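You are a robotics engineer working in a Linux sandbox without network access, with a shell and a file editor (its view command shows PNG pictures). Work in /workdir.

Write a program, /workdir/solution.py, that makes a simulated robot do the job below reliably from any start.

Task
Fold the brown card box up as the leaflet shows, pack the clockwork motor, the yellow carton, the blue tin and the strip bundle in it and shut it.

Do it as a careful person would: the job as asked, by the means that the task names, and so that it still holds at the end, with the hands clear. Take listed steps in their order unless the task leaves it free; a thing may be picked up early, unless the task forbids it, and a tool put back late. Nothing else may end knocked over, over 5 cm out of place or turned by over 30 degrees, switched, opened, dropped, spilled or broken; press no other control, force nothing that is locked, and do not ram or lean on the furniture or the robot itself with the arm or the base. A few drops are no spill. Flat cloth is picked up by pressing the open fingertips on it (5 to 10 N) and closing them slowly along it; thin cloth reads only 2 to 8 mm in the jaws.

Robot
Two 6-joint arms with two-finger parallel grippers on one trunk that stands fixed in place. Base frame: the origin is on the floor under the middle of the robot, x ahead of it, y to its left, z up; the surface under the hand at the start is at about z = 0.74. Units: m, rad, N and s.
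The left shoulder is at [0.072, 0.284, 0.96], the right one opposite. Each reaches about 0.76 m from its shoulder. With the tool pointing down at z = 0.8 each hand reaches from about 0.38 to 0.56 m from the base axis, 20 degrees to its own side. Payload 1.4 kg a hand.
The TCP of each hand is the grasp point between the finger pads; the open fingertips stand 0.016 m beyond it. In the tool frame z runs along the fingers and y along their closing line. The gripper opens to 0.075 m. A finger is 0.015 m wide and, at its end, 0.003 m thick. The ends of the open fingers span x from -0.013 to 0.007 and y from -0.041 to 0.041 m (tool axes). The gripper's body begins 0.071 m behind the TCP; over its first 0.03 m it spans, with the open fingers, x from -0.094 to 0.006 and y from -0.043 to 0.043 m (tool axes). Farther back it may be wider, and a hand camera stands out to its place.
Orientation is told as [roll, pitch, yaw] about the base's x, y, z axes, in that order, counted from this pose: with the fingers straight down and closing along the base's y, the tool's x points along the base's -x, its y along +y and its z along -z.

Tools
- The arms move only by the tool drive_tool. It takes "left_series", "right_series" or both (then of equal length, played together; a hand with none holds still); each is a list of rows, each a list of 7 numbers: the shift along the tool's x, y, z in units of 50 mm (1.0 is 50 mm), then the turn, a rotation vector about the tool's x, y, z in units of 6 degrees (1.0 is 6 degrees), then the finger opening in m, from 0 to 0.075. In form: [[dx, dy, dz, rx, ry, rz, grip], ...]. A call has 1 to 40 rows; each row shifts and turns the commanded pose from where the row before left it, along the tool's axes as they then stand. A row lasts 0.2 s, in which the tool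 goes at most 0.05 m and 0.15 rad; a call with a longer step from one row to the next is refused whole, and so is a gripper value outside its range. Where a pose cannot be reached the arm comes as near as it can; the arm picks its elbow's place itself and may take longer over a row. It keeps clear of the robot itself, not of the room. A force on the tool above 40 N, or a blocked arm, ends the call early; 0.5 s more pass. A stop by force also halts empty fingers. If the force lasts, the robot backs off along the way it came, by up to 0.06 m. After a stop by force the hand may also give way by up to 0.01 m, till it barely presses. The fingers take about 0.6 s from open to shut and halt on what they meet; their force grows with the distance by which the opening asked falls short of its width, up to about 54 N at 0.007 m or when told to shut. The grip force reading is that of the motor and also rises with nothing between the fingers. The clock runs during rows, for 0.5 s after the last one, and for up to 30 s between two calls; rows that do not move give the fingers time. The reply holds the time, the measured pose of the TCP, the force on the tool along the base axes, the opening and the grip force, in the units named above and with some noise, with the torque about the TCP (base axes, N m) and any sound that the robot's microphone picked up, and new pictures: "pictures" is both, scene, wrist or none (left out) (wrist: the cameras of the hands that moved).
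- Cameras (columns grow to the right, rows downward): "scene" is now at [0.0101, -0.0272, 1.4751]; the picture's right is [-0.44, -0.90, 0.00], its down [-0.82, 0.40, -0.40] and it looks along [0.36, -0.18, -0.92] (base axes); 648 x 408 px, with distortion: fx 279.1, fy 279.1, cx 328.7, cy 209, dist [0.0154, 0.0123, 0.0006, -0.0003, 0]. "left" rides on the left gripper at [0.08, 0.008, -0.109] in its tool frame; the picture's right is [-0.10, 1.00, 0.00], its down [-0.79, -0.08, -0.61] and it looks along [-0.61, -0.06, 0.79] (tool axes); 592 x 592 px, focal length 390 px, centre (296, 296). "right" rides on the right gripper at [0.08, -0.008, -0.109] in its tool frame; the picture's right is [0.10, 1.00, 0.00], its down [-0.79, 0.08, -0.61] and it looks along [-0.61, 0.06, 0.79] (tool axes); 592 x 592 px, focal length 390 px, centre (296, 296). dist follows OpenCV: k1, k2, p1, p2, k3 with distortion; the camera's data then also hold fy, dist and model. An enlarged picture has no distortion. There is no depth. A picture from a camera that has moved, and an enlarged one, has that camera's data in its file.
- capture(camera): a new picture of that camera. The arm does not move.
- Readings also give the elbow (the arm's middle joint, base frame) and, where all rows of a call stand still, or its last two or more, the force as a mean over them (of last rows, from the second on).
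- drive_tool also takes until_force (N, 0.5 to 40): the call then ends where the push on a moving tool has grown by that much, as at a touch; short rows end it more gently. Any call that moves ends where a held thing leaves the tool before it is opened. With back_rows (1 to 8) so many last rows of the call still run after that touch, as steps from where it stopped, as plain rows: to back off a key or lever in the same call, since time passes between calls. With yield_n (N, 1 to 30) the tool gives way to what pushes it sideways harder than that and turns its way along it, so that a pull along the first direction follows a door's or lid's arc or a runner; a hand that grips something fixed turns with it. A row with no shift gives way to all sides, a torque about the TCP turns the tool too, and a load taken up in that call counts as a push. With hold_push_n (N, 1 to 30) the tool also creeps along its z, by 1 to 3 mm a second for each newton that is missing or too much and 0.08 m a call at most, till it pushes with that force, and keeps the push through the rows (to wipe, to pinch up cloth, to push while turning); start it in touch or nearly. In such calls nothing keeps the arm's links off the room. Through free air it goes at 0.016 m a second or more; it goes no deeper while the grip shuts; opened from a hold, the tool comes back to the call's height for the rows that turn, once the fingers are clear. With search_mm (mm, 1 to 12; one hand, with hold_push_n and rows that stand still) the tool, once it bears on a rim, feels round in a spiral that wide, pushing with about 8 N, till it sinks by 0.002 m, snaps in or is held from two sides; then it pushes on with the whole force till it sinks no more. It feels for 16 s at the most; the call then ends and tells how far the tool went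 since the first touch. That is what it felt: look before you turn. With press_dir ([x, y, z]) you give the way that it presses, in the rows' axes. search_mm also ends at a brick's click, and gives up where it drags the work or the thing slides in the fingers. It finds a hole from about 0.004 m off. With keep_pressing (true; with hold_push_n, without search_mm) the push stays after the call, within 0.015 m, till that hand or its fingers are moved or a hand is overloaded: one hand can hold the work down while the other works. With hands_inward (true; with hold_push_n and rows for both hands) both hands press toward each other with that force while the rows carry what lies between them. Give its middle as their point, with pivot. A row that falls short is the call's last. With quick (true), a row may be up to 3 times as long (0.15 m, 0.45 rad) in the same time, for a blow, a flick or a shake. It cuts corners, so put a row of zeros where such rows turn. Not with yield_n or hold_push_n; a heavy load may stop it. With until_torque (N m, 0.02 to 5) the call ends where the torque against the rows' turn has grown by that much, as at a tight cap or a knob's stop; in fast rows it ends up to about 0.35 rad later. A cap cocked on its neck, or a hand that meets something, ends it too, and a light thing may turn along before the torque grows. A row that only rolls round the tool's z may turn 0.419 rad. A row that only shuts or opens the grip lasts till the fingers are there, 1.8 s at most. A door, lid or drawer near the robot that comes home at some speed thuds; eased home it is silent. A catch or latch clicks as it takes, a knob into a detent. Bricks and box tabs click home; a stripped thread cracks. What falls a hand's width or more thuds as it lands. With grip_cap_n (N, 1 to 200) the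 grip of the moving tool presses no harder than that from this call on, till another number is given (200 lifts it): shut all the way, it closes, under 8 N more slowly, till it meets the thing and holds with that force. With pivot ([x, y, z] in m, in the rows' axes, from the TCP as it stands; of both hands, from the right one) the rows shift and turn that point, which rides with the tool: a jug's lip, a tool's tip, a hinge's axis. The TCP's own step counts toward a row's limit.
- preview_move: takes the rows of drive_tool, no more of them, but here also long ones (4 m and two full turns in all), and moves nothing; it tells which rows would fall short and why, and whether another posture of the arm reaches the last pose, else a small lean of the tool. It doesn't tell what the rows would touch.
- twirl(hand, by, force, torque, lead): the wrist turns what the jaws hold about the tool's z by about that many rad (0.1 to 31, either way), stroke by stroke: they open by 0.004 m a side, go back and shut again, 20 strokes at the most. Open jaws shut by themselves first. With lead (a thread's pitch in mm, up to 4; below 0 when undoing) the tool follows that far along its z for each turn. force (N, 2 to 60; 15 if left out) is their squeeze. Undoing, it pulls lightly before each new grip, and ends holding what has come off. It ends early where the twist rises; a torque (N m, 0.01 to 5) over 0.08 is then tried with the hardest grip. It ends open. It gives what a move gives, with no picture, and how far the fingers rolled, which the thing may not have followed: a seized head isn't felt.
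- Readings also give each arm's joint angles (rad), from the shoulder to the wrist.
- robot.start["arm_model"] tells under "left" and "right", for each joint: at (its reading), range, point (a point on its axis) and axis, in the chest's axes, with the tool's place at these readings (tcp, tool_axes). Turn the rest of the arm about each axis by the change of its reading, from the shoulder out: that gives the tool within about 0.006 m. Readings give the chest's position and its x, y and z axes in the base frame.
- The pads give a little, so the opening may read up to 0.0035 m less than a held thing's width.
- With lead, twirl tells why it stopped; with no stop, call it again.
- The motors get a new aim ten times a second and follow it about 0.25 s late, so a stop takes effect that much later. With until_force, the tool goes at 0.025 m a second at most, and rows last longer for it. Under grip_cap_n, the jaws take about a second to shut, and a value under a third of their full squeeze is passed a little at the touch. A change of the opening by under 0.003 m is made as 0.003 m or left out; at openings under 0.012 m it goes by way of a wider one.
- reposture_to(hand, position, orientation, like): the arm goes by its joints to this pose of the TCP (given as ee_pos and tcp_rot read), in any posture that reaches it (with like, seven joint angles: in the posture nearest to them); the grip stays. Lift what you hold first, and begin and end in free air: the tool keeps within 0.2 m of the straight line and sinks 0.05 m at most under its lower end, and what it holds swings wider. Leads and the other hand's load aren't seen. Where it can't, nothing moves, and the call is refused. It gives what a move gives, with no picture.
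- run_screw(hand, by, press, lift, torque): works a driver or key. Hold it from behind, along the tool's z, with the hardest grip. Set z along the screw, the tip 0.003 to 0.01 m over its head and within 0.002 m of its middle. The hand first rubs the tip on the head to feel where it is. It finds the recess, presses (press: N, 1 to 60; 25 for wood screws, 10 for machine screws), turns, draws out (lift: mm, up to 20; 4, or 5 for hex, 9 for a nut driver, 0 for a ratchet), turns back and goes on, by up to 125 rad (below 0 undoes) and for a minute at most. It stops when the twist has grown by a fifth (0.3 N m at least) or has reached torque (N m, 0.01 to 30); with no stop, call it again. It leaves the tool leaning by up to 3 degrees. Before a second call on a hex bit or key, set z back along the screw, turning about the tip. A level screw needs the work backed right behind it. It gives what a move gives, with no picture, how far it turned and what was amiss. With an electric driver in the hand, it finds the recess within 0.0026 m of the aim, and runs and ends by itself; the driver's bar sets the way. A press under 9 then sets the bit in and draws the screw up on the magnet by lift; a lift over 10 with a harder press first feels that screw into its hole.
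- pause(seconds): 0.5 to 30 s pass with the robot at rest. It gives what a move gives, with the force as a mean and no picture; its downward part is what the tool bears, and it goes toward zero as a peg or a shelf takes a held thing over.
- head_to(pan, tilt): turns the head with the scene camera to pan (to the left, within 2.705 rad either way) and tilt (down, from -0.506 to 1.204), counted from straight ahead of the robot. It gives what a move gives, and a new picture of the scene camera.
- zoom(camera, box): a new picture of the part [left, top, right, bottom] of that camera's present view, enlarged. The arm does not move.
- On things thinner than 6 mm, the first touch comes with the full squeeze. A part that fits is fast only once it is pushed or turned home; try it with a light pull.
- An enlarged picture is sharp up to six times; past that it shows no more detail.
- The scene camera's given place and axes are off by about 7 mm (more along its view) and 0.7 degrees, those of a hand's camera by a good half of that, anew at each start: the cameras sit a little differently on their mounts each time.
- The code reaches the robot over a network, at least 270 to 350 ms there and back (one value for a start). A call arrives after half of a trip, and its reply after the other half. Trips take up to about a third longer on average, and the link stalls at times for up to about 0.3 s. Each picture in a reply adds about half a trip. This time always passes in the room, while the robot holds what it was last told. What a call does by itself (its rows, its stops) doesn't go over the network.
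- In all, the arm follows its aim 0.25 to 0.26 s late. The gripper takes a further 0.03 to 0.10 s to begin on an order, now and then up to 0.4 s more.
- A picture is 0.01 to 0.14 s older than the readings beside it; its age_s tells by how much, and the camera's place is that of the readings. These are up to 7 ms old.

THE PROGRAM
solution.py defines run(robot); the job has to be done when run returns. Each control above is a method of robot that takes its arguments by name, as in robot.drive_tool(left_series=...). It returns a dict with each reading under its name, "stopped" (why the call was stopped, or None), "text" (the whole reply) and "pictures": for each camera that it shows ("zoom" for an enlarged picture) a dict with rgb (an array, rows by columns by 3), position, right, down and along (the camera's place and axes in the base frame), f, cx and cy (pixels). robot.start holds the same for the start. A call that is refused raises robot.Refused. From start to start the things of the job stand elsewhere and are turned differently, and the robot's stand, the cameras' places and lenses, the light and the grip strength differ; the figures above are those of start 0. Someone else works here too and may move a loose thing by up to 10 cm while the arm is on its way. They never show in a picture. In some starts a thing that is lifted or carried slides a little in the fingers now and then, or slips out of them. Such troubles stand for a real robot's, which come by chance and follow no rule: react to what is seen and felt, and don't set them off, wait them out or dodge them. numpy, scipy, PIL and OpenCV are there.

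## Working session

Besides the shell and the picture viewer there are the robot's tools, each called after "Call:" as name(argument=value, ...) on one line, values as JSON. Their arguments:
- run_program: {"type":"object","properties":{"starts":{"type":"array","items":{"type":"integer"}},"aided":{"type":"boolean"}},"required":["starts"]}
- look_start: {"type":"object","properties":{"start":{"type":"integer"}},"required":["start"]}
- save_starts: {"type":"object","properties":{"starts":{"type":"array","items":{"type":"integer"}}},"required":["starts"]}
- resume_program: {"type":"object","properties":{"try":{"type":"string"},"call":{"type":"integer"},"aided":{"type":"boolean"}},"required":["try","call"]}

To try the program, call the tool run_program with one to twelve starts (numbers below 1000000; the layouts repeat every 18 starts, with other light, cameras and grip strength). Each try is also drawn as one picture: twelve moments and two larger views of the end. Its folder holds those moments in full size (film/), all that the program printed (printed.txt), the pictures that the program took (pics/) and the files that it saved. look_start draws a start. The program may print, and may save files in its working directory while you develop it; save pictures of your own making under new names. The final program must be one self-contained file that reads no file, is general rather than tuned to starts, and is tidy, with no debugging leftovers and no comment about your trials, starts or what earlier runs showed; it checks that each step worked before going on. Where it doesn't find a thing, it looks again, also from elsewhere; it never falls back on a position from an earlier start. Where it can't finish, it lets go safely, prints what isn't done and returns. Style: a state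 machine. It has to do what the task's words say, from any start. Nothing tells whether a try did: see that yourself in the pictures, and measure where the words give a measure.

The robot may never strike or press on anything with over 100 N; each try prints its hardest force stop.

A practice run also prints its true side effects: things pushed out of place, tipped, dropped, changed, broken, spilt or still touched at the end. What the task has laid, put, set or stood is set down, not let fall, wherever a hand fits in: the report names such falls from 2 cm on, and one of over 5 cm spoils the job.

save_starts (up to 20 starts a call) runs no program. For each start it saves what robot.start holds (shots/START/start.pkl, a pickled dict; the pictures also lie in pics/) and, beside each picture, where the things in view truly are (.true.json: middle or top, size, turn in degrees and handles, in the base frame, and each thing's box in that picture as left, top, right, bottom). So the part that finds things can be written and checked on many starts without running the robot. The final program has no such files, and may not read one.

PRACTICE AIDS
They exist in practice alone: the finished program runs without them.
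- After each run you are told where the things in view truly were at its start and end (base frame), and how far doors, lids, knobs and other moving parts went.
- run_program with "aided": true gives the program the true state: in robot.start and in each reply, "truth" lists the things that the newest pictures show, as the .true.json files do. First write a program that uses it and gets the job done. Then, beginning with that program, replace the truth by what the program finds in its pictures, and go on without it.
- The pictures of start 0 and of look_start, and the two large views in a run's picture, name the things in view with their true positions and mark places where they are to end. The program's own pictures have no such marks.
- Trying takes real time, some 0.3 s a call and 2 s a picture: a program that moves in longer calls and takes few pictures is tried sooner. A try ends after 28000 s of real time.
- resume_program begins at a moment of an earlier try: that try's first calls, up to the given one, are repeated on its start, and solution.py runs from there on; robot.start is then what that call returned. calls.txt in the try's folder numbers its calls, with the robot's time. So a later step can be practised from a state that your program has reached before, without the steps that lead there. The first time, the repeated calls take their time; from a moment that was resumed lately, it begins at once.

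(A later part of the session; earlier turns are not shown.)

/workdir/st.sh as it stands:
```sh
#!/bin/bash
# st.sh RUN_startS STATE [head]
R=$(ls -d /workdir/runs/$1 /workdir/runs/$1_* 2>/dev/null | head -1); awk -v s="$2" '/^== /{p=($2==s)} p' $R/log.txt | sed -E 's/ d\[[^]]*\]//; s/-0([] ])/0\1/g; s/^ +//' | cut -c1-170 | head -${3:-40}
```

```bash
cd /workdir; for r in runs/078*; do echo -n "$(basename $r | cut -c10-) "; grep "  cal " $r/log.txt | sed -E 's/.*r \[([^]]*)\] .*/\1/' | tr '\n' ' '; grep -B1 "bias" $r/log.txt | grep -E '^ +\.' | head -4 | sed -E 's/ +\. [0-9]+ //; s/\[[^]]*\]e/e/; s/o[0-9.]+ .*//' | tr '\n' ' '; echo; done; ./st.sh 078_start47 3 16 | cut -c1-130; ./st.sh 077_start29 3 16 | cut -c1-130;  for r in runs/07[378]*; do echo -n "$(basename $r | cut -c3,10-) "; awk '/^== 3 /{f=1} /^== 4 /{f=0} f' $r/log.txt | grep -E "choose arrange|NS1[45]" | sed -n '1p;3,4p' | sed -E 's/ +choose arrange//; s/ [0-9]+ [0-9.]+s//; s/ +\. [0-9]+ //; s/\| -?[0-9]+ -?[0-9]+ -?[0-9]+ //' | tr '\n' ' '; echo; done | cut -c1-150
```

```text
38  1.1 -0.8 -0.1 le[-1 -1 7]F[-0 1 -5] re[-0 2 5]F[-0 -0 -3] 
40 -0.2  1.3  0.3 le[-1 -0 7]F[-0 0 -4] re[1 1 8]F[-0 -1 -6] 
42 -0.4 -0.5  0.5 re[4 5 4]F[-3 -4 -13] 
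43 -0.5  0.1 -0.4 le[1 -2 6]F[-0 1 -4] le[2 -2 6]F[-0 1 -4] re[2 1 7]F[-1 -0 -4] 
46 0.2 1.  0.2 re[3 5 2]F[-2 -3 -9] le[4 -2 7]F[-1 1 -5] re[1 1 5]F[-0 -1 -4] 
47 -1.1 -0.9 -0.1 
51 -0.2 -0.8  0.1 re[2 3 9]F[-2 -4 -8] le[1 -1 7]F[-0 0 -4] le[-0 -1 6]F[-0 0 -4] le[-1 -1 6]F[-0 0 -4] 
54  1.   1.1 -0.5 re[4 2 4]F[-3 -7 -16] le[3 -2 9]F[-1 2 -8] re[-1 2 4]F[-0 -0 -4] 
57 -0.9 -2.2 -0.1 
62  0.9 -0.3 -0.1 re[4 2 9]F[-3 -4 -11] le[-1 -1 21]F[-1 2 -14] le[-1 -1 12]F[-1 1 -9] le[-2 -1 11]F[-0 1 -8] 
67 -0.4  0.5  0.7 re[4 3 6]F[-3 -5 -13] le[0 -1 8]F[0 1 -6] re[-1 2 3]F[-0 -0 -3] 
70 0.2 0.3 0.6 re[2 2 7]F[-2 -5 -12] le[-0 -0 8]F[0 1 -6] re[-1 1 2]F[-0 -0 -3] 
== 3 crease the near side call 90 t211
look 91 [418. -30. 177.] NS67 FS89 m0 | 0 1 0 
choose arrange [-25, 30, 15, 90] 33 0.0s
choose arrange [-15, 45, 30, 0, 90] 22 0.0s
~ 92 r[-15 40 99]e[0 0 3]F[0 0 -1] | 0 1 0 
. 93 r[-17 40 24]e[-2 -1 3]F[0 0 -1] | 0 1 0 
. 95 r[-16 43 11]e[-1 2 5]F[0 0 -20] | 0 1 0 
~ 96 l[130 -25 99]e[-1 0 2]F[0 1 -1] | 0 0 0 
. 97 l[129 -24 30]e[-2 1 3]F[0 1 -2] | 0 0 0 
. 98 l[77 -27 36]e[8 -2 -2]F[-4 1 -4] | 0 0 0 NS127
. 99 l[64 -25 23]e[8 0 -3]F[-8 0 -14] | -1 0 0 NS158 NFE-69 NBE-69
. 100 l[115 -25 98]e[1 0 -2]F[0 -1 1] | -1 0 0 NS90 NFE-34 NBE-34
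~ 101 l[109 -381 288]e[0 0 -2]F[0 0 1] | -1 0 0 
s l 0 0 -2 -> 0 -1 -1
. 103 r[-13 43 91]e[2 2 -4]F[0 0 1] | -1 0 0 
~ 104 r[65 412 288]e[-1 -2 -2]F[0 0 1] | -1 0 0 
== 3 crease the near side call 136 t318
look 137 [426. -33. 177.] NS68 FS89 m0 | 2 -1 0 
choose arrange [-25, 30, 15, 90] 31 0.0s
choose arrange [-15, 45, 30, 0, 90] 22 0.0s
~ 138 r[-19 44 97]e[-4 3 1]F[0 -1 -1] | 2 -1 0 
. 139 r[-17 41 24]e[-2 0 4]F[0 -1 -1] | 2 -1 0 
. 141 r[-20 40 19]e[-5 -1 14]F[0 -1 -23] | 2 -1 0 
~ 142 l[129 -25 99]e[-2 0 1]F[0 0 0] | 2 -1 0 
. 143 l[131 -25 31]e[0 0 3]F[-1 1 -3] | 2 -1 0 
. 144 l[76 -27 35]e[7 -2 -3]F[-3 0 -2] | 2 -1 0 NS128
. 145 l[65 -25 26]e[9 0 0]F[-9 1 -16] | 1 -1 0 NS151 NFE-44 NBE-44
. 146 l[113 -26 100]e[-1 -1 -1]F[0 0 0] | 1 -1 0 NS87 NFE-21 NBE-21
~ 147 l[121 -385 288]e[2 1 -2]F[0 0 1] | 1 -1 0 
s l -2 -1 -2 -> 0 -1 -1
. 149 r[-15 41 95]e[0 0 0]F[0 0 0] | 1 -1 0 
~ 150 r[70 413 287]e[-1 1 -3]F[0 0 2] | 1 -1 0 
318  [-25, 30, 5, 90] l[64 -27 28]e[7 -2 1]F[-8 1 -15] NS147 NFE-28 NBE-28 
320  [-25, 30, 15, 90] l[64 -26 25]e[8 -1 -1]F[-9 1 -15] NS150 NFE-41 NBE-41 
321  [-25, 30, 15, 90] l[62 -25 22]e[6 -0 -4]F[-7 -1 -12] NS153 NFE-52 NBE-52 
322  [-25, 30, 15, 90] l[65 -26 26]e[8 -1 0]F[-9 1 -16] NS148 NFE-33 NBE-33 
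324  [-25, 30, 15, 90] l[59 -26 24]e[2 -1 -2]F[-7 -1 -13] NS153 NFE-50 NBE-50 
325  [-25, 30, 15, 90] l[60 -25 26]e[4 0 -0]F[-8 0 -14] NS148 NFE-33 NBE-33 
326  [-25, 30, 5, 90] l[63 -27 26]e[6 -2 -1]F[-8 1 -14] NS147 NFE-29 NBE-29 
327  [-25, 30, 15, 90] l[74 -27 24]e[17 -2 -2]F[-10 2 -17] NS149 NFE-37 NBE-37 
328  [-25, 30, 15, 90] l[66 -28 25]e[9 -3 -1]F[-9 1 -15] NS148 NFE-31 NBE-31 
331 
333  [-25, 30, 15, 90] l[68 -26 25]e[12 -1 -1]F[-9 1 -17] NS149 NFE-37 NBE-37 
334  [-25, 30, -5, 90] l[64 -27 27]e[7 -2 0]F[-8 -0 -15] NS147 NFE-28 NBE-28 
719  [-25, 30, 15, 90] l[63 -26 24]e[6 -1 -2]F[-8 0 -15] NS151 NFE-43 NBE-43 
729  [-25, 30, 15, 90] l[65 -25 26]e[9 -0 -0]F[-9 1 -16] NS151 NFE-44 NBE-44 
730  [-25, 30, 15, 90] l[64 -26 26]e[7 -1 -0]F[-9 1 -16] NS149 NFE-35 NBE-35 
732  [-25, 30, 15, 90] l[61 -25 26]e[5 0 -0]F[-8 0 -14] NS149 NFE-38 NBE-38 
735  [-25, 30, 15, 90] l[57 -27 23]e[1 -2 -3]F[-6 -1 -12] NS154 NFE-54 NBE-54 
736  [-25, 30, 5, 90] l[59 -25 26]e[3 -0 0]F[-8 0 -14] NS147 NFE-29 NBE-29 
739  [-25, 30, 15, 90] l[66 -27 23]e[10 -2 -3]F[-8 0 -15] NS149 NFE-37 NBE-37 
741  [-25, 30, 15, 90] l[60 -26 21]e[4 -1 -5]F[-7 -1 -11] NS154 NFE-56 NBE-56 
744  [-25, 30, -5, 90] l[67 -27 27]e[10 -2 1]F[-9 1 -15] NS146 NFE-27 NBE-27 
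745  [-25, 30, 15, 90] l[64 -25 25]e[8 0 -1]F[-9 1 -15] NS150 NFE-39 NBE-39 
749  [-25, 30, 5, 90] l[61 -26 28]e[4 -1 1]F[-7 0 -15] NS148 NFE-32 NBE-32 
752  [-25, 30, -5, 90] l[63 -27 27]e[6 -2 0]F[-7 -0 -15] NS147 NFE-28 NBE-28 
838  [-25, 30, 15, 90] l[67 -26 26]e[10 -1 -0]F[-9 2 -16] NS150 NFE-38 NBE-38 
840  [-25, 30, 15, 90] l[59 -25 23]e[3 -0 -3]F[-6 -1 -12] NS156 NFE-62 NBE-62 
842  [-25, 30, 15, 90] l[62 -26 21]e[5 -1 -4]F[-7 -1 -12] NS159 NFE-69 NBE-69  [-25, 30, 15, 90] 
843  [-25, 30, 15, 90] l[62 -26 23]e[6 -1 -3]F[-7 -1 -13] NS156 NFE-60 NBE-60 
846  [-25, 30, 15, 90] l[63 -25 26]e[6 0 -0]F[-9 1 -15] NS148 NFE-34 NBE-34 
847  [-25, 30, 15, 90] l[64 -25 23]e[8 -0 -3]F[-8 -0 -14] NS158 NFE-69 NBE-69  [-25, 30, 15, 90] 
851  [-25, 30, 15, 90] l[63 -25 24]e[7 -0 -2]F[-8 0 -14] NS152 NFE-47 NBE-47 
854  [-25, 30, -5, 90] l[68 -25 29]e[12 -0 2]F[-9 0 -15] NS147 NFE-28 NBE-28 
857  [-25, 30, 15, 90] l[62 -26 22]e[6 -1 -4]F[-8 -1 -13] NS158 NFE-69 NBE-69  [-25, 30, 15, 90] 
862  [-25, 30, -5, 90] l[67 -28 26]e[10 -3 -0]F[-9 1 -15] NS147 NFE-28 NBE-28 
867  [-25, 20, -5, 90] l[63 -26 27]e[6 -1 1]F[-7 -0 -14] NS148 NFE-30 NBE-30 
870  [-25, 30, -5, 90] l[64 -26 28]e[8 -1 2]F[-8 0 -15] NS147 NFE-28 NBE-28 
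```

```bash
cd /workdir && for r in runs/078*; do echo -n "$(basename $r | cut -c10-) "; grep -B1 "bias" $r/log.txt | grep -E '^ +\.' | head -4 | sed -E 's/ +\. [0-9]+ //; s/\[-?[0-9]+ -?[0-9]+ /[/; s/\]e.*F\[-?[0-9]+ -?[0-9]+ /@/; s/\].*//' | tr '\n' ' '; echo -n " HOLD "; awk '/^== 1 /{f=1} /^== 4 /{f=0} f' $r/log.txt | grep -oE '[lr]\[-?[0-9]+ -?[0-9]+ -?[0-9]{1,2}\]e\[[^]]*\]F\[-?[0-9] -?[0-9] -(1[3-9]|2[0-9])\]' | grep -E '^(l\[-1|r\[-)' | sed -E 's/\[[^]]*\]e\[-?[0-9]+ -?[0-9]+ /:/; s/\].*//' | tr '\n' ' '; echo; done; ./st.sh 078_start51 8 17 | cut -c1-120; ./st.sh 078_start62 8 15 | cut -c1-120
```

```text
38 l[4@-5 r[1@-3  HOLD l:2 l:3 r:0 r:-0 r:1 
40 l[3@-4 r[5@-6  HOLD l:4 l:4 r:4 r:4 r:4 
42 r[9@-13  HOLD l:4 l:4 r:-3 r:-3 r:-2 r:-2 r:-3 
43 l[3@-4 l[3@-4 r[4@-4  HOLD l:3 l:4 r:4 r:3 r:3 
46 r[7@-9 l[4@-5 r[2@-4  HOLD l:2 l:2 r:-1 r:-1 r:-1 
47  HOLD l:5 l:5 r:5 r:5 r:5 r:5 r:5 
51 r[9@-8 l[3@-4 l[3@-4 l[3@-4  HOLD l:2 l:3 r:-0 r:-0 r:-0 
54 r[7@-16 l[7@-8 r[0@-4  HOLD l:5 l:5 l:5 l:5 l:5 l:5 l:5 l:5 r:-1 r:-1 r:-1 
57  HOLD l:4 l:4 r:5 r:5 r:5 r:5 r:5 
62 r[14@-11 l[25@-14 l[17@-9 l[8@-8  HOLD l:2 l:1 r:-2 r:-3 r:-3 
67 r[10@-13 l[5@-6 r[-0@-3  HOLD l:4 l:5 r:1 r:-0 r:-2 
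70 r[10@-12 l[5@-6 r[-1@-3  HOLD l:4 l:4 r:-2 r:-2 r:-2 
== 8 raise the front wall call 173 t417
look 174 [428.  69. 178.] FW0 WT0 m1 | 1 1 0 FW0 WT0
choose arrange [15] 54 0.1s
choose arrange [-15, 45, 40, 0, 50] 19 0.3s
~ 175 r[-18 43 98]e[0 0 2]F[0 0 -1] | 1 1 0 
. 176 r[-19 41 22]e[-1 -1 2]F[0 0 0] | 1 1 0 
. 178 r[-19 43 6]e[0 1 1]F[0 -1 -18] | 1 1 0 
~ 179 l[2 -188 93]e[2 -1 1]F[0 0 0]o39.9 | 1 1 0 
. 180 l[-1 -188 16]e[-1 -1 3]F[0 0 -1]o39.9 | 1 1 0 
. 181 l[1 -188 3]e[1 -1 -1]F[0 0 -1]o39.9 | 1 1 0 
. 182 l[1 -188 3]e[1 -1 3]F[0 0 -3]o39.9 | 1 1 0 
. 183 l[1 -188 3]e[1 -1 7]F[0 0 -4]o39.9 | 1 1 0 
bias left -1.1
. 184 l[0 -175 2]e[0 1 2]F[0 6 -2]o40.4 | 1 1 0 
. 185 l[4 -108 55]e[4 51 -6]F[0 0 2]o39.9 | 1 2 0 
. 186 l[-5 -194 24]e[-1 -1 1]F[0 0 0]o48.9 | 1 2 0 
. 187 l[-5 -160 26]e[0 0 1]F[0 0 0] | 1 2 0 
== 8 raise the front wall call 189 t455
look 190 [380.  54. 182.] FW0 WT5 m2 | 1 0 0 FW0 WT0
!choose arrange:lavoid@2 [15] -4 0.2s
choose arrange [-15, 45, 48, -10, 50] 20 0.3s
~ 191 r[-20 41 98]e[-1 -1 3]F[0 0 0] | 1 0 0 
. 192 r[-20 42 23]e[-1 0 2]F[0 0 -1] | 1 0 0 
. 194 r[-18 44 4]e[1 2 -2]F[0 0 -17] | 1 0 0 
~ 195 l[0 -189 95]e[0 -2 2]F[0 0 -1]o40.5 | 1 0 0 
. 196 l[-1 -188 25]e[-1 -1 13]F[-1 1 -8]o40.5 | 1 0 0 
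. 197 l[-1 -188 25]e[-1 -1 21]F[-1 2 -14]o40.3 | 1 0 0 
bias left 7.1
. 198 l[-4 -151 8]e[-4 25 8]F[0 2 -3]o40.5 | 1 0 0 
. 199 l[-6 -114 62]e[-6 45 1]F[0 0 1]o40.5 | 1 0 0 
. 200 l[-8 -192 35]e[-4 2 12]F[-1 3 -5]o50.2 | 1 0 0 
. 201 l[-3 -159 26]e[2 1 0]F[0 0 0] | 1 0 0 
```

```bash
cd /workdir && for r in runs/07[378]*; do awk '/^== 8 /{f=1} /^== 9 /{f=0} f' $r/log.txt | grep -E "bias|choose arrange" -A0 >/dev/null; awk '/^== 8 /{f=1} /^== 9 /{f=0} f' $r/log.txt | grep -m2 -A3 bias | grep -v '^--' | sed -E 's/ +\. [0-9]+ l//; s/o[0-9.]+ \| -?[0-9]+ -?[0-9]+ -?[0-9]+//; s/ +bias left/\nb/' | awk '/^b/{n=0} {n++; if(n<=3) printf "%s ", $0} /^$/{print ""}' | grep b | sed "s|^ *|$(basename $r | cut -c3,10-) |"; done | cut -c1-130
```

```text
318 b 0.9 [-2 -176 3]e[2 -1 2]F[-0 7 -2]  [-9 -103 71]e[-5 56 9]F[0 1 0] WT11 
320 b 1.3 [0 -175 3]e[0 -0 2]F[-0 7 -2]  [-6 -110 66]e[-6 49 4]F[-0 1 -1] WT5 IW-2 
321 b -3.0 [-2 -174 3]e[-2 1 3]F[0 6 -2]  [-0 -132 60]e[-0 28 -1]F[0 4 -1] FW11 WT49 IW14 
322 b 1.8 [0 -176 3]e[0 -1 2]F[0 6 -2]  [2 -129 62]e[2 30 1]F[0 5 -2] WT61 IW17 
324 b 0.7 [1 -174 2]e[1 1 2]F[-0 6 -2]  [-9 -106 67]e[-9 54 6]F[-0 1 0]  
324 b 0.4 [2 -173 3]e[2 2 2]F[-0 6 -2]  [2 -134 66]e[2 25 4]F[-1 5 -3] FW11 WT46 IW15 
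325 b -0.4 [0 -176 2]e[0 -1 2]F[-0 7 -2]  [-4 -108 65]e[-4 51 4]F[0 1 -1] WT12 
326 b -4.4 [0 -174 3]e[0 1 3]F[-0 6 -2]  [-0 -144 60]e[-0 15 -1]F[-0 7 -1] FW9 WT38 IW15 
326 b -4.4 [-0 -173 4]e[-0 2 3]F[-0 6 -2] WT9 [-2 -123 64]e[-2 36 3]F[-1 3 -1] FW16 WT51 IW13 
327 b -5.0 [-1 -168 4]e[-1 8 3]F[0 5 -2]  [-2 -146 59]e[-2 13 -3]F[0 7 -1] FW13 WT21 IW15 
328 b -2.5 [-3 -178 4]e[2 -3 3]F[-0 7 -3]  [-7 -103 69]e[-2 56 7]F[-0 1 -0] WT12 
333 b -0.5 [1 -177 3]e[1 -2 3]F[-0 7 -2]  [1 -133 61]e[1 26 -1]F[-0 5 -1] FW5 WT57 IW14 
334 b 1.1 [1 -177 2]e[1 -2 2]F[-0 7 -2]  [1 -137 63]e[1 22 1]F[-1 5 -2] FW8 WT50 IW15 
719 b 0.4 [1 -175 3]e[1 0 3]F[-0 6 -3]  [-9 -112 65]e[-9 47 3]F[-0 1 0]  
719 b 0.7 [-0 -175 3]e[-0 1 2]F[0 6 -2]  [0 -141 60]e[0 18 -1]F[-0 6 -1] FW9 WT42 IW15 
729 b 0.1 [1 -176 3]e[1 -1 2]F[-0 7 -2]  [-0 -109 63]e[-0 50 2]F[-0 1 -1] WT12 
730 b 0.8 [1 -178 3]e[1 -3 2]F[0 7 -2]  [-6 -112 65]e[-6 47 3]F[-0 1 -0] WT18 
732 b 0.9 [-4 -175 4]e[0 0 3]F[-0 6 -2]  [-3 -134 62]e[1 25 -0]F[-0 5 -1] FW8 WT51 IW15 
735 b -1.0 [2 -178 2]e[2 -3 2]F[-0 7 -2]  [-6 -112 63]e[-6 47 2]F[0 1 0] WT14 
736 b -1.5 [-1 -179 3]e[3 -4 2]F[-1 7 -3]  [-1 -125 70]e[3 34 7]F[-1 5 -2] FW11 WT57 IW17 
739 b -3.3 [-0 -177 3]e[-0 -2 3]F[0 7 -2]  [-1 -141 59]e[-1 18 -2]F[0 6 -1] FW2 WT52 IW15 
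741 b 0.1 [1 -173 2]e[1 2 2]F[-0 6 -2]  [-8 -107 65]e[-8 52 4]F[0 0 0]  
741 b -0.2 [2 -173 3]e[2 2 3]F[-0 6 -2]  [1 -139 61]e[1 20 -1]F[-0 6 -1] FW9 WT43 IW15 
744 b 1.4 [2 -177 3]e[2 -2 3]F[-0 7 -2]  [-9 -108 68]e[-9 51 6]F[-0 1 -1] WT9 
745 b -0.7 [-0 -174 3]e[-0 1 3]F[0 6 -2]  [3 -105 59]e[3 54 -2]F[0 0 0]  
745 b -1.0 [-1 -174 4]e[-1 1 3]F[0 6 -2]  [-1 -140 60]e[-1 19 -1]F[0 6 -2] FW7 WT46 IW15 
749 b 2.2 [1 -175 2]e[1 0 2]F[-0 6 -2]  [-11 -109 66]e[-11 50 5]F[0 1 0]  
749 b 2.0 [1 -175 3]e[1 0 2]F[-0 6 -2]  [2 -142 61]e[2 17 -0]F[-1 6 -1] FW10 WT41 IW15 
752 b 0.8 [1 -177 2]e[1 -2 2]F[-0 7 -2]  [-5 -116 63]e[-5 43 1]F[-0 1 1] WT11 
838 b -0.7 [-0 -176 3]e[-0 -1 3]F[-0 7 -2]  [-6 -112 64]e[-6 47 3]F[-0 1 -0] WT11 
840 b -1.7 [-0 -174 3]e[-0 1 2]F[-0 6 -2]  [1 -109 64]e[1 50 2]F[-0 1 -1] WT17 
843 b -1.1 [-0 -178 3]e[-0 -2 2]F[-0 7 -2]  [-7 -106 65]e[-7 53 3]F[0 1 -0]  
843 b -0.9 [1 -178 2]e[1 -2 2]F[-0 7 -2]  [1 -129 65]e[1 30 3]F[-0 5 -2] FW7 WT58 IW16 
846 b 0.7 [-3 -174 4]e[1 1 3]F[-0 6 -2]  [-1 -106 65]e[3 53 3]F[-0 1 -0] WT9 IW-2 
851 b -1.1 [-0 -175 2]e[-0 1 2]F[-0 6 -2]  [4 -108 55]e[4 51 -6]F[-0 -0 2]  
851 b -1.0 [0 -174 3]e[0 1 3]F[-0 6 -2]  [3 -109 57]e[3 50 -5]F[-0 0 1]  
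854 b -2.4 [-2 -175 3]e[2 0 2]F[-0 6 -3]  [-5 -126 68]e[-1 33 6]F[-1 4 -2] FW13 WT54 IW14 
862 b 7.1 [-4 -151 8]e[-4 25 8]F[-0 2 -3]  [-6 -114 62]e[-6 45 1]F[0 -0 1]  
862 b 16.1 [-3 -147 6]e[-3 28 5]F[0 0 -1]  [-5 -113 62]e[-5 46 0]F[-0 -0 1]  
867 b -1.6 [1 -176 2]e[1 -0 2]F[-0 7 -2]  [-3 -118 63]e[-3 41 2]F[-0 2 -0] WT15 
870 b -2.9 [2 -176 2]e[2 -0 2]F[-0 7 -2]  [-4 -116 62]e[-4 43 0]F[-0 1 1] WT13 
```

```bash
cd /workdir && wc -l prog/*.py && cat prog/1_kin.py prog/2_box.py
```

```text
   165 prog/1_kin.py
    97 prog/2_box.py
   254 prog/3_see.py
   115 prog/4_fit.py
   264 prog/5_arm.py
   268 prog/6_plan.py
   849 prog/7_steps.py
   105 prog/8_run.py
   159 prog/dev.py
  2276 total
import re
from collections import Counter, namedtuple
from contextlib import contextmanager
from functools import partial

import cv2
import numpy as np
from scipy import ndimage
from scipy.optimize import least_squares
from scipy.spatial import cKDTree
from scipy.spatial.transform import Rotation as Rot

# ---------------------------------------------------------------- arm model

HANDS = ('left', 'right')
SIDE = {'left': 1.0, 'right': -1.0}
TABLE = 0.74
UPPER, FORE, FORE_BEND, WRIST, HAND, OFFSET, TIP = 0.264, 0.2522, 0.2402, 0.0739, 0.1665, 0.044, 0.016
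Q_LOW = np.array([-2.583, -1.535, 0.035, -1.535, 0.035, -2.059])
Q_HIGH = np.array([3.019, 2.059, 3.054, 1.535, 3.106, 2.059])
STIFFNESS = np.array([75.0, 75.0, 75.0, 10.5, 10.5, 10.5])
FLEX = np.array([1.0, 1.0, 1.5, 10.0, 10.0, 10.0]) / 1000
DOWN = np.diag([-1.0, 1.0, -1.0])
X, Y, Z = np.eye(3)


def unit(v):
    v = np.asarray(v, float)
    return v / np.linalg.norm(v)


def rot(axis, angle):
    x, y, z = unit(axis)
    K = np.array([[0, -z, y], [z, 0, -x], [-y, x, 0]])
    return np.eye(3) + np.sin(angle) * K + (1 - np.cos(angle)) * K @ K


def turn(axis, degrees):
    return rot(axis, np.radians(degrees))


def rotvec(R):
    return Rot.from_matrix(R).as_rotvec()


def matrix(v):
    return Rot.from_rotvec(v).as_matrix()


def fk(hand, q):
    """Fingertip position, tool axes, and the joints' places and axes."""
    s = SIDE[hand]
    out = np.array([np.cos(q[0]), -s * np.sin(q[0]), 0.0])
    across = np.array([-out[1], out[0], 0.0])

    def link(angle):
        return out * np.sin(angle) + Z * np.cos(angle)

    shoulder = np.array([0.06, 0.3 * s, 0.96]) + 0.02 * out
    elbow = shoulder + UPPER * link(q[1])
    wrist = elbow + FORE * link(q[1] + q[2] - FORE_BEND)
    pitch = q[1] + q[2] + q[3]
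    knuckle = wrist + WRIST * link(pitch)
    R = np.column_stack([link(pitch + np.pi / 2), across, link(pitch)])
    axes = [-s * Z, across, across, across, -s * R[:, 0]]
    R = R @ rot(X, -s * (q[4] - np.pi / 2)) @ rot(Z, -s * q[5])
    places = np.array([shoulder - 0.02 * out, shoulder, elbow, wrist, knuckle, knuckle])
    return knuckle + (HAND + TIP) * R[:, 2] + OFFSET * R[:, 0], R, places, np.array(axes + [-s * R[:, 2]])


def ik(hand, p, R):
    """Joint angles for a fingertip pose and the least room left to a joint's end (below 0: out of reach)."""
    s = SIDE[hand]
    z = R[:, 2]
    knuckle = p - (HAND + TIP) * z - OFFSET * R[:, 0] - np.array([0.06, 0.3 * s, 0.96])
    azimuth = np.arctan2(knuckle[1], knuckle[0])
    out = np.array([np.cos(azimuth), np.sin(azimuth), 0.0])
    across = np.array([-out[1], out[0], 0.0])
    pitch = np.arctan2(z @ out, z[2]) % (2 * np.pi)
    lean = np.arcsin(np.clip(-z @ across, -1, 1))
    frame = np.column_stack([out * np.cos(pitch) - Z * np.sin(pitch), across, out * np.sin(pitch) + Z * np.cos(pitch)])
    rest = (frame @ rot(X, lean)).T @ R
    a = knuckle @ out - 0.02 - WRIST * np.sin(pitch)
    b = knuckle[2] - WRIST * np.cos(pitch)
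    c = (a * a + b * b - UPPER ** 2 - FORE ** 2) / (2 * UPPER * FORE)
    bend = np.arccos(np.clip(c, -1, 1))
    lift = np.arctan2(a, b) - np.arctan2(FORE * np.sin(bend), UPPER + FORE * np.cos(bend))
    q = np.array([-s * azimuth, lift, bend + FORE_BEND, pitch - lift - bend - FORE_BEND, np.pi / 2 - s * lean,
                  -s * np.arctan2(rest[1, 0], rest[0, 0])])
    return q, min((q - Q_LOW).min(), (Q_HIGH - q).min(), bend - 0.15 if c < 1 else 0.85 - c)


def jacobian(hand, q):
    p, _, places, axes = fk(hand, q)
    return np.vstack([np.cross(axes, p - places).T, axes.T])


LEVERS = {hand: jacobian(hand, ik(hand, np.array([0.45, 0.24 * SIDE[hand], 0.75]), DOWN)[0])[:3] for hand in HANDS}


def base_shift(hand, offset):
    """How far an arm stands from its place: it is set up so that its joints' offsets cancel on the table before it."""
    return (0.0043, 0, 0.0057) - LEVERS[hand] @ offset


def holding_torque(hand, q):
    """Joint torques that bear the arm's own weight."""
    p, R, places, axes = fk(hand, q)
    masses = [(1, 1.5, (places[1] + places[2]) / 2), (2, 1.0, (places[2] + places[3]) / 2),
              (3, 0.85, places[4]), (5, 0.8, p + R @ [-0.03, 0, -0.126])]
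    torque = np.zeros(6)
    for last, mass, middle in masses:
        torque[:last + 1] += 9.81 * mass * np.cross(axes, middle - places)[:last + 1, 2]
    return torque


# Capsules round the links: link, two ends and radius (mm). Link 3 is the hand, link 4 a finger.
LINKS = [(0, (0, 0, 0), (0, 0, 264), 45), (0, (0, 0, 250), (0, 0, 264), 90), (1, (-61, -8, 36), (6, 5, 242), 37), (2, (0, -9, -17), (-9, 0, 8), 49),
         (2, (-69, 0, 73), (5, 0, 62), 35), (3, (-44, 0, -166), (-44, 0, -126), 28), (3, (-84, -42, -102), (-84, 42, -116), 10),
         (3, (-5, -38, -106), (-5, 38, -106), 10), (3, (83, 0, -143), (-20, 0, -144), 6), (3, (84, 0, -126), (95, 0, -140), 21),
         (4, (0, 0, -2), (0, 14, -78), 6), (4, (-6, 0, -6), (-66, 10, -84), 6)]


def capsules(hand, q, opening):
    p, R, places, axes = fk(hand, q)
    frames = []
    for a, b in zip(places[1:4], places[2:5]):
        z = unit(b - a)
        frames.append((a, np.column_stack([np.cross(axes[1], z), axes[1], z])))
    frames.append((p, R))
    out = []
    for link, a, b, radius in LINKS:
        for m in (1, -1) if link == 4 else (1,):
            origin, M = frames[min(link, 3)]
            origin = origin + (link == 4) * m * opening / 2 * M[:, 1]
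            out.append(np.r_[origin + M @ np.multiply(a, (1, m, 1)) / 1000, origin + M @ np.multiply(b, (1, m, 1)) / 1000, radius / 1000])
    return np.array(out)


def clearance(one, two):
    d1, d2 = (one[:, 3:6] - one[:, :3])[:, None], (two[:, 3:6] - two[:, :3])[None]
    r = one[:, None, :3] - two[None, :, :3]
    a, e = (d1 * d1).sum(-1), (d2 * d2).sum(-1)
    f, c, b = (d2 * r).sum(-1), (d1 * r).sum(-1), (d1 * d2).sum(-1)
    s = np.clip((b * f - c * e) / (a * e - b * b + 1e-14), 0, 1)
    t = np.clip((b * s + f) / e, 0, 1)
    s = np.clip((b * t - c) / a, 0, 1)
    return (np.linalg.norm(r + d1 * s[..., None] - d2 * t[..., None], axis=-1) - one[:, None, 6] - two[None, :, 6]).min()


def beads(parts, count=5):
    """Capsules as rows of spheres: middles and radii."""
    t = np.linspace(0, 1, count)[:, None, None]
    return (parts[:, :3] * (1 - t) + parts[:, 3:6] * t).reshape(-1, 3), np.tile(parts[:, 6], count)


def body_clearance(parts):
    """The room between an arm and the robot's body: its plate, and the columns that the arms stand on."""
    middles, radii = beads(parts[2:])
    gaps = middles[:, ::2] - (0.17, 0.882)
    plate = np.linalg.norm(np.maximum(gaps, 0), axis=1) + np.minimum(gaps.max(1), 0)
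    column = np.linalg.norm([middles[:, 0] - 0.06, np.abs(middles[:, 1]) - 0.3, np.maximum(middles[:, 2] - 0.96, 0)], axis=0) - 0.055
    return (np.minimum(plate, column) - radii).min()


# ---------------------------------------------------------------- box model
# Box axes (mm): origin on the table under the middle of the base, y toward the lid, z up.

CARD = 3.0


def mirrored(points):
    return points + [(-x, y) for x, y in points[::-1]]


def make_panels():
    """Each panel's parent, a point on its crease, the crease's axis and its outline on the flat blank."""
    panels = {
        'base': (None, (0, 0), (1, 0), mirrored([(91.5, -81.5), (91.5, 81.5)])),
        'front': ('base', (0, -81.5), (-1, 0), mirrored([(93, -136.7), (93, -81.5)])),
        'top': ('front', (0, -136.7), (-1, 0), mirrored([(89.4, -143.3), (89.4, -136.7)])),
        'inner': ('top', (0, -143.3), (-1, 0), mirrored([(33, -197), (35, -200), (66, -200), (68, -197), (87.2, -197), (89.3, -143.3)])),
        'back': ('base', (0, 81.5), (1, 0), mirrored([(92.8, 81.5), (92.8, 136.7)])),
        'lid': ('back', (0, 136.7), (1, 0), mirrored([(88, 136.7), (88, 289.7)])),
        'flap': ('lid', (0, 289.7), (1, 0), mirrored([(83, 289.7), (70.4, 335.8)])),
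    }
    side = [(91.5, -78.3), (146.8, -78.3), (146.8, 78.3), (91.5, 78.3)]
    ear = [(94.8, 78.3), (145, 78.3), (145, 118.5), (135.4, 138), (94.8, 138)]
    wing = [(87, 143.3), (97, 145.8), (106, 151.5), (113.7, 160.4), (123, 173.8), (134, 194.2), (134, 263.8), (87, 283.3)]
    for s, name in ((1, 'near'), (-1, 'far')):
        panels[name] = ('base', (s * 91.5, 0), (0, -s), [(s * x, y) for x, y in side[::s]])
        panels[name + ' back ear'] = (name, (0, 78.3), (1, 0), [(s * x, y) for x, y in ear[::s]])
        panels[name + ' front ear'] = (name, (0, -78.3), (-1, 0), [(s * x, -y) for x, y in ear[::-s]])
        panels[name + ' wing'] = ('lid', (s * 87, 0), (0, -s), [(s * x, y) for x, y in wing[::s]])
    return panels


PANELS = make_panels()


def inside(polygon, points):
    a = np.asarray(polygon, float)
    b = np.roll(a, -1, 0)
    x, y = points[:, :1], points[:, 1:2]
    crossing = ((a[:, 1] > y) != (b[:, 1] > y)) & (x < a[:, 0] + (y - a[:, 1]) * (b - a)[:, 0] / ((b - a)[:, 1] + 1e-9))
    return crossing.sum(1) % 2 == 1


def cut_edges(name, step=5.0):
    """Points along a panel's cut edges on the flat blank, with their outward normals."""
    corners = np.array(PANELS[name][3], float)
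    points, normals = [], []
    for a, b in zip(corners, np.roll(corners, -1, 0)):
        length = np.linalg.norm(b - a)
        along = (b - a) / length
        for s in np.arange(2.5, length - 2, step):
            points.append(a + s * along)
            normals.append((along[1], -along[0]))
    points, normals = np.reshape(points, (-1, 2)), np.reshape(normals, (-1, 2))
    joined = np.any([inside(panel[3], points + 0.8 * normals) for panel in PANELS.values()], 0)
    return points[~joined], normals[~joined]


EDGES = {name: cut_edges(name) for name in PANELS}


class Box:
    """Where the box stands and how far each crease is folded (degrees)."""

    def __init__(self, x, y, yaw, angles=None):
        self.pose = np.array([x, y, yaw], float)
        self.origin = np.array([x, y, TABLE])
        self.R = turn(Z, yaw)
        self.angles = dict.fromkeys(PANELS, 0.0) | (angles or {})

    def folded(self, angles):
        return Box(*self.pose, self.angles | angles)

    def at(self, x, y, z):
        return self.origin + self.R @ [x, y, z] / 1000

    def local(self, p):
        return (p - self.origin) @ self.R * 1000

    def frame(self, name):
        """Rotation and shift that take a panel's points from the flat blank (m) to the room."""
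        parent, pivot, axis, _ = PANELS[name]
        if parent is None:
            return self.R, self.origin
        R, shift = self.frame(parent)
        fold, pivot = turn([*axis, 0], self.angles[name]), np.array([*pivot, CARD / 2]) / 1000
        return R @ fold, shift + R @ (pivot - fold @ pivot)

    def on(self, name, points):
        R, shift = self.frame(name)
        return np.asarray(points, float) @ R.T / 1000 + shift

    def tool(self, yaw, about_x=0.0, about_y=0.0):
        """Tool axes: fingers down, camera on the box's +x, turned by yaw, then tilted about the box's axes."""
        return self.R @ turn(Y, about_y) @ turn(X, about_x) @ turn(Z, yaw + 180) @ DOWN
```

```bash
cd /workdir && cat prog/5_arm.py
```

```text
# ---------------------------------------------------------------- arms

OPEN = 0.075
FREE = (0, 0, 0)


class Failed(Exception):
    """A step did not work out; it may name an earlier state that has to be done again."""

    def __init__(self, why, redo=None):
        super().__init__(why)
        self.redo = redo


class Goal:
    """A true fingertip pose, the opening, and the force with which the hand is to push there."""

    def __init__(self, p, R, grip=0.0, force=FREE):
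        self.p, self.R, self.grip, self.force = np.array(p, float), R, grip, np.array(force, float)

    def but(self, shift=(0, 0, 0), **changes):
        return Goal(**(dict(p=self.p + shift, R=self.R, grip=self.grip, force=self.force) | changes))

    def toward(self, other, t):
        return Goal(self.p + t * (other.p - self.p), matrix(t * rotvec(other.R @ self.R.T)) @ self.R,
                    self.grip + t * (other.grip - self.grip), self.force + t * (other.force - self.force))


def above(goal, height, **changes):
    return goal.but(shift=(0, 0, height), force=FREE, **changes)


def with_approach(*goals):
    return [*goals, *[above(goal, 0.09) for goal in goals]]


class Arm:
    """Turns true poses into commands, and readings into true poses, with the arm's measured faults."""

    def __init__(self, hand, reply):
        self.hand = hand
        self.offset = np.zeros(6)
        self.mount = np.zeros(6)
        self.bias = np.zeros(3)
        self.rebase(reply)

    def reading(self, reply):
        R = Rot.from_euler('xyz', reply[self.hand + '_tcp_rot']).as_matrix() @ DOWN
        return np.array(reply[self.hand + '_ee_pos']) + TIP * R[:, 2], R

    def rebase(self, reply):
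        self.command = self.reading(reply)
        self.update(reply)
        self.goal = Goal(self.p, self.R, self.opening * (self.opening > 0.012))

    def update(self, reply):
        self.q = ik(self.hand, *self.reading(reply))[0]
        self.opening = reply[self.hand + '_opening']
        torque = STIFFNESS * (ik(self.hand, *self.command)[0] - self.q)
        self.sag = FLEX * (holding_torque(self.hand, self.q) + torque)
        self.p, self.R = fk(self.hand, self.q + self.offset - self.sag)[:2]
        self.p -= self.bias
        self.force = np.linalg.lstsq(jacobian(self.hand, self.q)[:3].T / [[4], [4], [4], [1], [1], [1]], torque / [4, 4, 4, 1, 1, 1], rcond=None)[0]

    def joints_for(self, goal):
        q = ik(self.hand, goal.p + self.bias, goal.R)[0]
        torque = jacobian(self.hand, q)[:3].T @ goal.force
        return q - self.offset + FLEX * (holding_torque(self.hand, q) + torque) + torque / STIFFNESS

    def command_for(self, goal):
        """Where a joint would pass its end, the fingertips keep their place and the hand gives up some of its attitude."""
        q = self.joints_for(goal)
        within = np.clip(q, Q_LOW + 0.005, Q_HIGH - 0.005)
        if (q != within).any() and np.abs(q - within).max() < 0.35:
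            q = self.joints_for(goal.but(R=fk(self.hand, within)[1] @ fk(self.hand, q)[1].T @ goal.R))
            q = np.clip(q, Q_LOW + 0.005, Q_HIGH - 0.005)
        return fk(self.hand, q)[:2]

    def row(self, goal):
        (p0, R0), (p1, R1) = self.command, self.command_for(goal)
        self.command, self.goal = (p1, R1), goal
        shift = R0.T @ (p1 - TIP * R1[:, 2] - p0 + TIP * R0[:, 2])
        return [*map(float, shift / 0.05), *map(float, rotvec(R0.T @ R1) / np.radians(6)), float(np.clip(goal.grip, 0, OPEN))]

    def camera_change(self, view, q, sag, offset, mount):
        """Shift and turn from where a hand camera is read to be to where it truly is."""
        (p0, R0), (p1, R1) = fk(self.hand, q)[:2], fk(self.hand, q + offset - sag)[:2]
        position = p1 + base_shift(self.hand, offset) + R1 @ (mount[:3] + matrix(mount[3:]) @ R0.T @ (view.position - p0))
        return np.r_[position - view.position, rotvec(R1 @ matrix(mount[3:]) @ R0.T)]

    def true_view(self, view):
        return view.moved(self.camera_change(view, self.q, self.sag, self.offset, self.mount))


class Rig:
    """Both arms, the cameras, and what is known of the room."""

    def __init__(self, robot):
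        self.robot = robot
        self.reply = robot.start
        self.arms = {hand: Arm(hand, robot.start) for hand in HANDS}
        self.gain = {camera: white_balance(camera, picture) for camera, picture in robot.start['pictures'].items()}
        self.scene = View(robot.start['pictures']['scene'], self.gain['scene'])
        self.scene_change = np.zeros(6)
        self.edge, self.wall = table_extent(self.scene)
        self.wall = max(self.wall, 0.36)
        self.box = self.leaflet = None
        self.things = {}
        self.clicks = self.misfit = 0

    def rows_needed(self, hand, a, b, pace, spin):
        (p0, R0), (p1, R1) = self.arms[hand].command_for(a), self.arms[hand].command_for(b)
        return max(np.linalg.norm(p1 - p0) / pace, np.linalg.norm(rotvec(R0.T @ R1)) / spin)

    def plan(self, tracks, pace, spin):
        now = {hand: self.arms[hand].goal for hand in tracks}
        rows = {hand: [] for hand in tracks}
        for k in range(max(map(len, tracks.values()))):
            then = {hand: track[min(k, len(track) - 1)] for hand, track in tracks.items()}
            count = int(max(self.rows_needed(hand, now[hand], then[hand], pace, spin) for hand in tracks)) + 1
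            for hand in tracks:
                rows[hand] += [now[hand].toward(then[hand], (i + 1) / count) for i in range(count)]
            now = then
        return rows

    def move(self, tracks, pace=0.035, spin=0.11, rest=0, carrying=False, **options):
        """Plays each hand's list of goals in step with the other's; pace and spin are per row, rest is in rows."""
        rows = {hand: goals + goals[-1:] * rest for hand, goals in self.plan(tracks, pace, spin).items()}
        holds, restarts = {hand: [arm.goal] for hand, arm in self.arms.items()}, 0
        while any(rows.values()):
            stop = self.drive({hand: goals[:40] for hand, goals in rows.items()}, options)
            if stop is None:
                rows = {hand: goals[40:] for hand, goals in rows.items()}
                continue
            row = re.search(r'row (\d+)', stop)
            restarts += 1
            if carrying or 'left the tool' not in stop or row is None or restarts > 4:
                raise Failed('a move was cut short: ' + stop)
            rows = self.plan(holds | {hand: goals[int(row[1]) - 1:] for hand, goals in rows.items()}, pace, spin)

    def drive(self, rows, options):
        """One call of the arms' tool. Tells why it was cut short, if it was: the hands then aim at where they are."""
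        before = {hand: (arm.command, arm.goal) for hand, arm in self.arms.items()}
        series = {hand + '_series': [self.arms[hand].row(goal) for goal in goals] for hand, goals in rows.items()}
        try:
            self.reply = self.robot.drive_tool(**series, **options)
        except self.robot.Refused as refusal:
            for hand, arm in self.arms.items():
                arm.command, arm.goal = before[hand]
            raise Failed(f'a move was refused: {refusal}') from refusal
        self.clicks += sum(line.count('click') for line in self.reply['text'].splitlines() if line.startswith('heard'))
        stop, short = self.reply['stopped'], [hand for hand in rows if f'{hand} hand out of reach' in self.reply['text']]
        for hand, arm in self.arms.items():
            (arm.rebase if stop or hand in short else arm.update)(self.reply)
        return stop or ('out of reach' if short else None)

    def settle(self, hand):
        """Gives a free arm its command as a whole pose, which clears what stops and long sums of steps have left in it."""
        arm = self.arms[hand]
        p, R = arm.command
        try:
            self.reply = self.robot.reposture_to(hand=hand, position=list(map(float, p - TIP * R[:, 2])),
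                                                 orientation=list(map(float, Rot.from_matrix(R @ DOWN).as_euler('xyz'))),
                                                 like=list(self.reply[hand + '_joint angles']))
        except self.robot.Refused:
            arm.rebase(self.reply)
        arm.update(self.reply)

    def touch_down(self, hand, goal):
        """Lowers the fingertips on to the surface that their goal lies on, and learns how far their height is off."""
        arm = self.arms[hand]
        for depth in (-0.002, 0.002, 0.006):
            self.move({hand: [goal.but(shift=-depth * Z, force=-1.5 * Z)]}, pace=0.012, rest=1)
            if arm.force[2] < -8:
                break
        error = np.clip(arm.p[2] - goal.p[2], -0.006, 0.009)
        arm.bias[2] += error
        arm.goal = arm.goal.but(shift=-error * Z)
        arm.update(self.reply)

    def ease_off(self, hand):
        """Raises fingertips that bear so hard on the table that they stick to it."""
        arm = self.arms[hand]
        for _ in range(4):
            if arm.force[2] > -6.5:
                break
            arm.bias[2] += 0.001
            self.move({hand: [arm.goal]}, rest=1)

    def hand_view(self, hand):
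        return View(self.robot.capture(camera=hand)['pictures'][hand], self.gain[hand])

    def aim_head(self, pan, tilt):
        self.scene = View(self.robot.head_to(pan=pan, tilt=tilt)['pictures']['scene'], self.gain['scene'])
        self.scene_change = np.zeros(6)

    def wide_view(self):
        return View(self.robot.capture(camera='scene')['pictures']['scene'], self.gain['scene']).moved(self.scene_change)

    def close_view(self, points, margin=8):
        """The head camera's enlarged picture round some points."""
        pixels = self.scene.moved(self.scene_change).project(np.asarray(points))
        low, high = np.maximum(pixels.min(0) - margin, 0), np.minimum(pixels.max(0) + margin, self.scene.size)
        picture = self.robot.zoom(camera='scene', box=[int(v) for v in (*low, *high)])['pictures']['zoom']
        return View(picture, self.gain['scene']).moved(self.scene_change)

    def hidden(self, view):
        """Where the arms and the robot's plate stand in a picture of the head camera."""
        plate = np.array([(x, y, 0.89) for x in (0.05, 0.162) for y in (-0.42, 0.42)])
        mask = silhouette(view, plate, 0, view.rgb.shape[:2])
        for arm in self.arms.values():
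            middles, radii = beads(capsules(arm.hand, arm.q + arm.offset, arm.opening), 12)
            sizes = (radii + 0.015) * view.focal[0] / np.maximum((middles - view.position) @ view.axes[2], 0.05)
            for pixel, size in zip(np.clip(view.project(middles), -1e4, 1e4), sizes):
                cv2.circle(mask, (int(pixel[0]), int(pixel[1])), int(size), 1, -1)
        return mask > 0


def calibrate(rig, box, shots):
    """Fits the blank's place and the faults of arms and cameras to the places found for the cameras."""
    spread = np.r_[1, 1, 9, np.repeat([0.005, 0.008], 3), np.tile(np.repeat([0.008, 0.04, 0.004, 0.006], 3), 2)]

    def faults(x, hand):
        own = x[9 + 12 * HANDS.index(hand):]
        return own[:6] - 0.01 * np.eye(6)[1], own[6:12]

    def misfit(x):
        centre, spin = box.origin + [x[0], x[1], 0], rot(Z, x[2])
        parts = [x / spread]
        for hand, view, q, sag, found, weight in shots:
            change = x[3:9] if hand is None else rig.arms[hand].camera_change(view, q, sag, *faults(x, hand))
            position = box.origin + spin.T @ (view.position + change[:3] - centre)
            parts.append(weight @ np.r_[position - view.position - found[:3], rotvec(spin.T @ matrix(change[3:]) @ matrix(found[3:]).T)])
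        return np.concatenate(parts)

    x = np.zeros(33)
    for loss in ('linear', 'soft_l1', 'cauchy'):
        x = least_squares(misfit, x, loss=loss, f_scale=2.0, x_scale=0.005, max_nfev=12).x
    rig.scene_change = x[3:9]
    for hand, arm in rig.arms.items():
        arm.offset, arm.mount = faults(x, hand)
        arm.bias = -base_shift(hand, arm.offset)
        arm.goal = Goal(*fk(hand, ik(hand, *arm.command)[0] + arm.offset - arm.sag)[:2], arm.goal.grip).but(shift=-arm.bias)
        arm.update(rig.reply)
    return Box(*(box.pose + (x[0], x[1], np.degrees(x[2]))))


def shot(rig, hand, view, box):
    """One picture's evidence for calibrate, or None if the blank's outline is not found in it."""
    if hand is None:
        found, play = locate_camera(view, box, (20, 8, 4, 3), np.repeat([0.01, 0.015], 3)), 1e-8 * np.eye(6)
        q = sag = None
    else:
        found = locate_camera(view, box, (45, 25, 12, 6, 3, 3), np.repeat([0.012, 0.06], 3))
        q, sag = rig.arms[hand].q, rig.arms[hand].sag
        _, _, places, axes = fk(hand, q)
        lever = np.vstack([np.cross(axes, view.position - places).T, axes.T])
        play = lever @ lever.T * 0.0025 ** 2 + 1e-7 * np.eye(6)
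    if found is None:
        return None
    spread = np.linalg.inv(found[1] + np.eye(6)) + play
    return hand, view, q, sag, found[0], np.linalg.cholesky(np.linalg.inv(spread)).T
```

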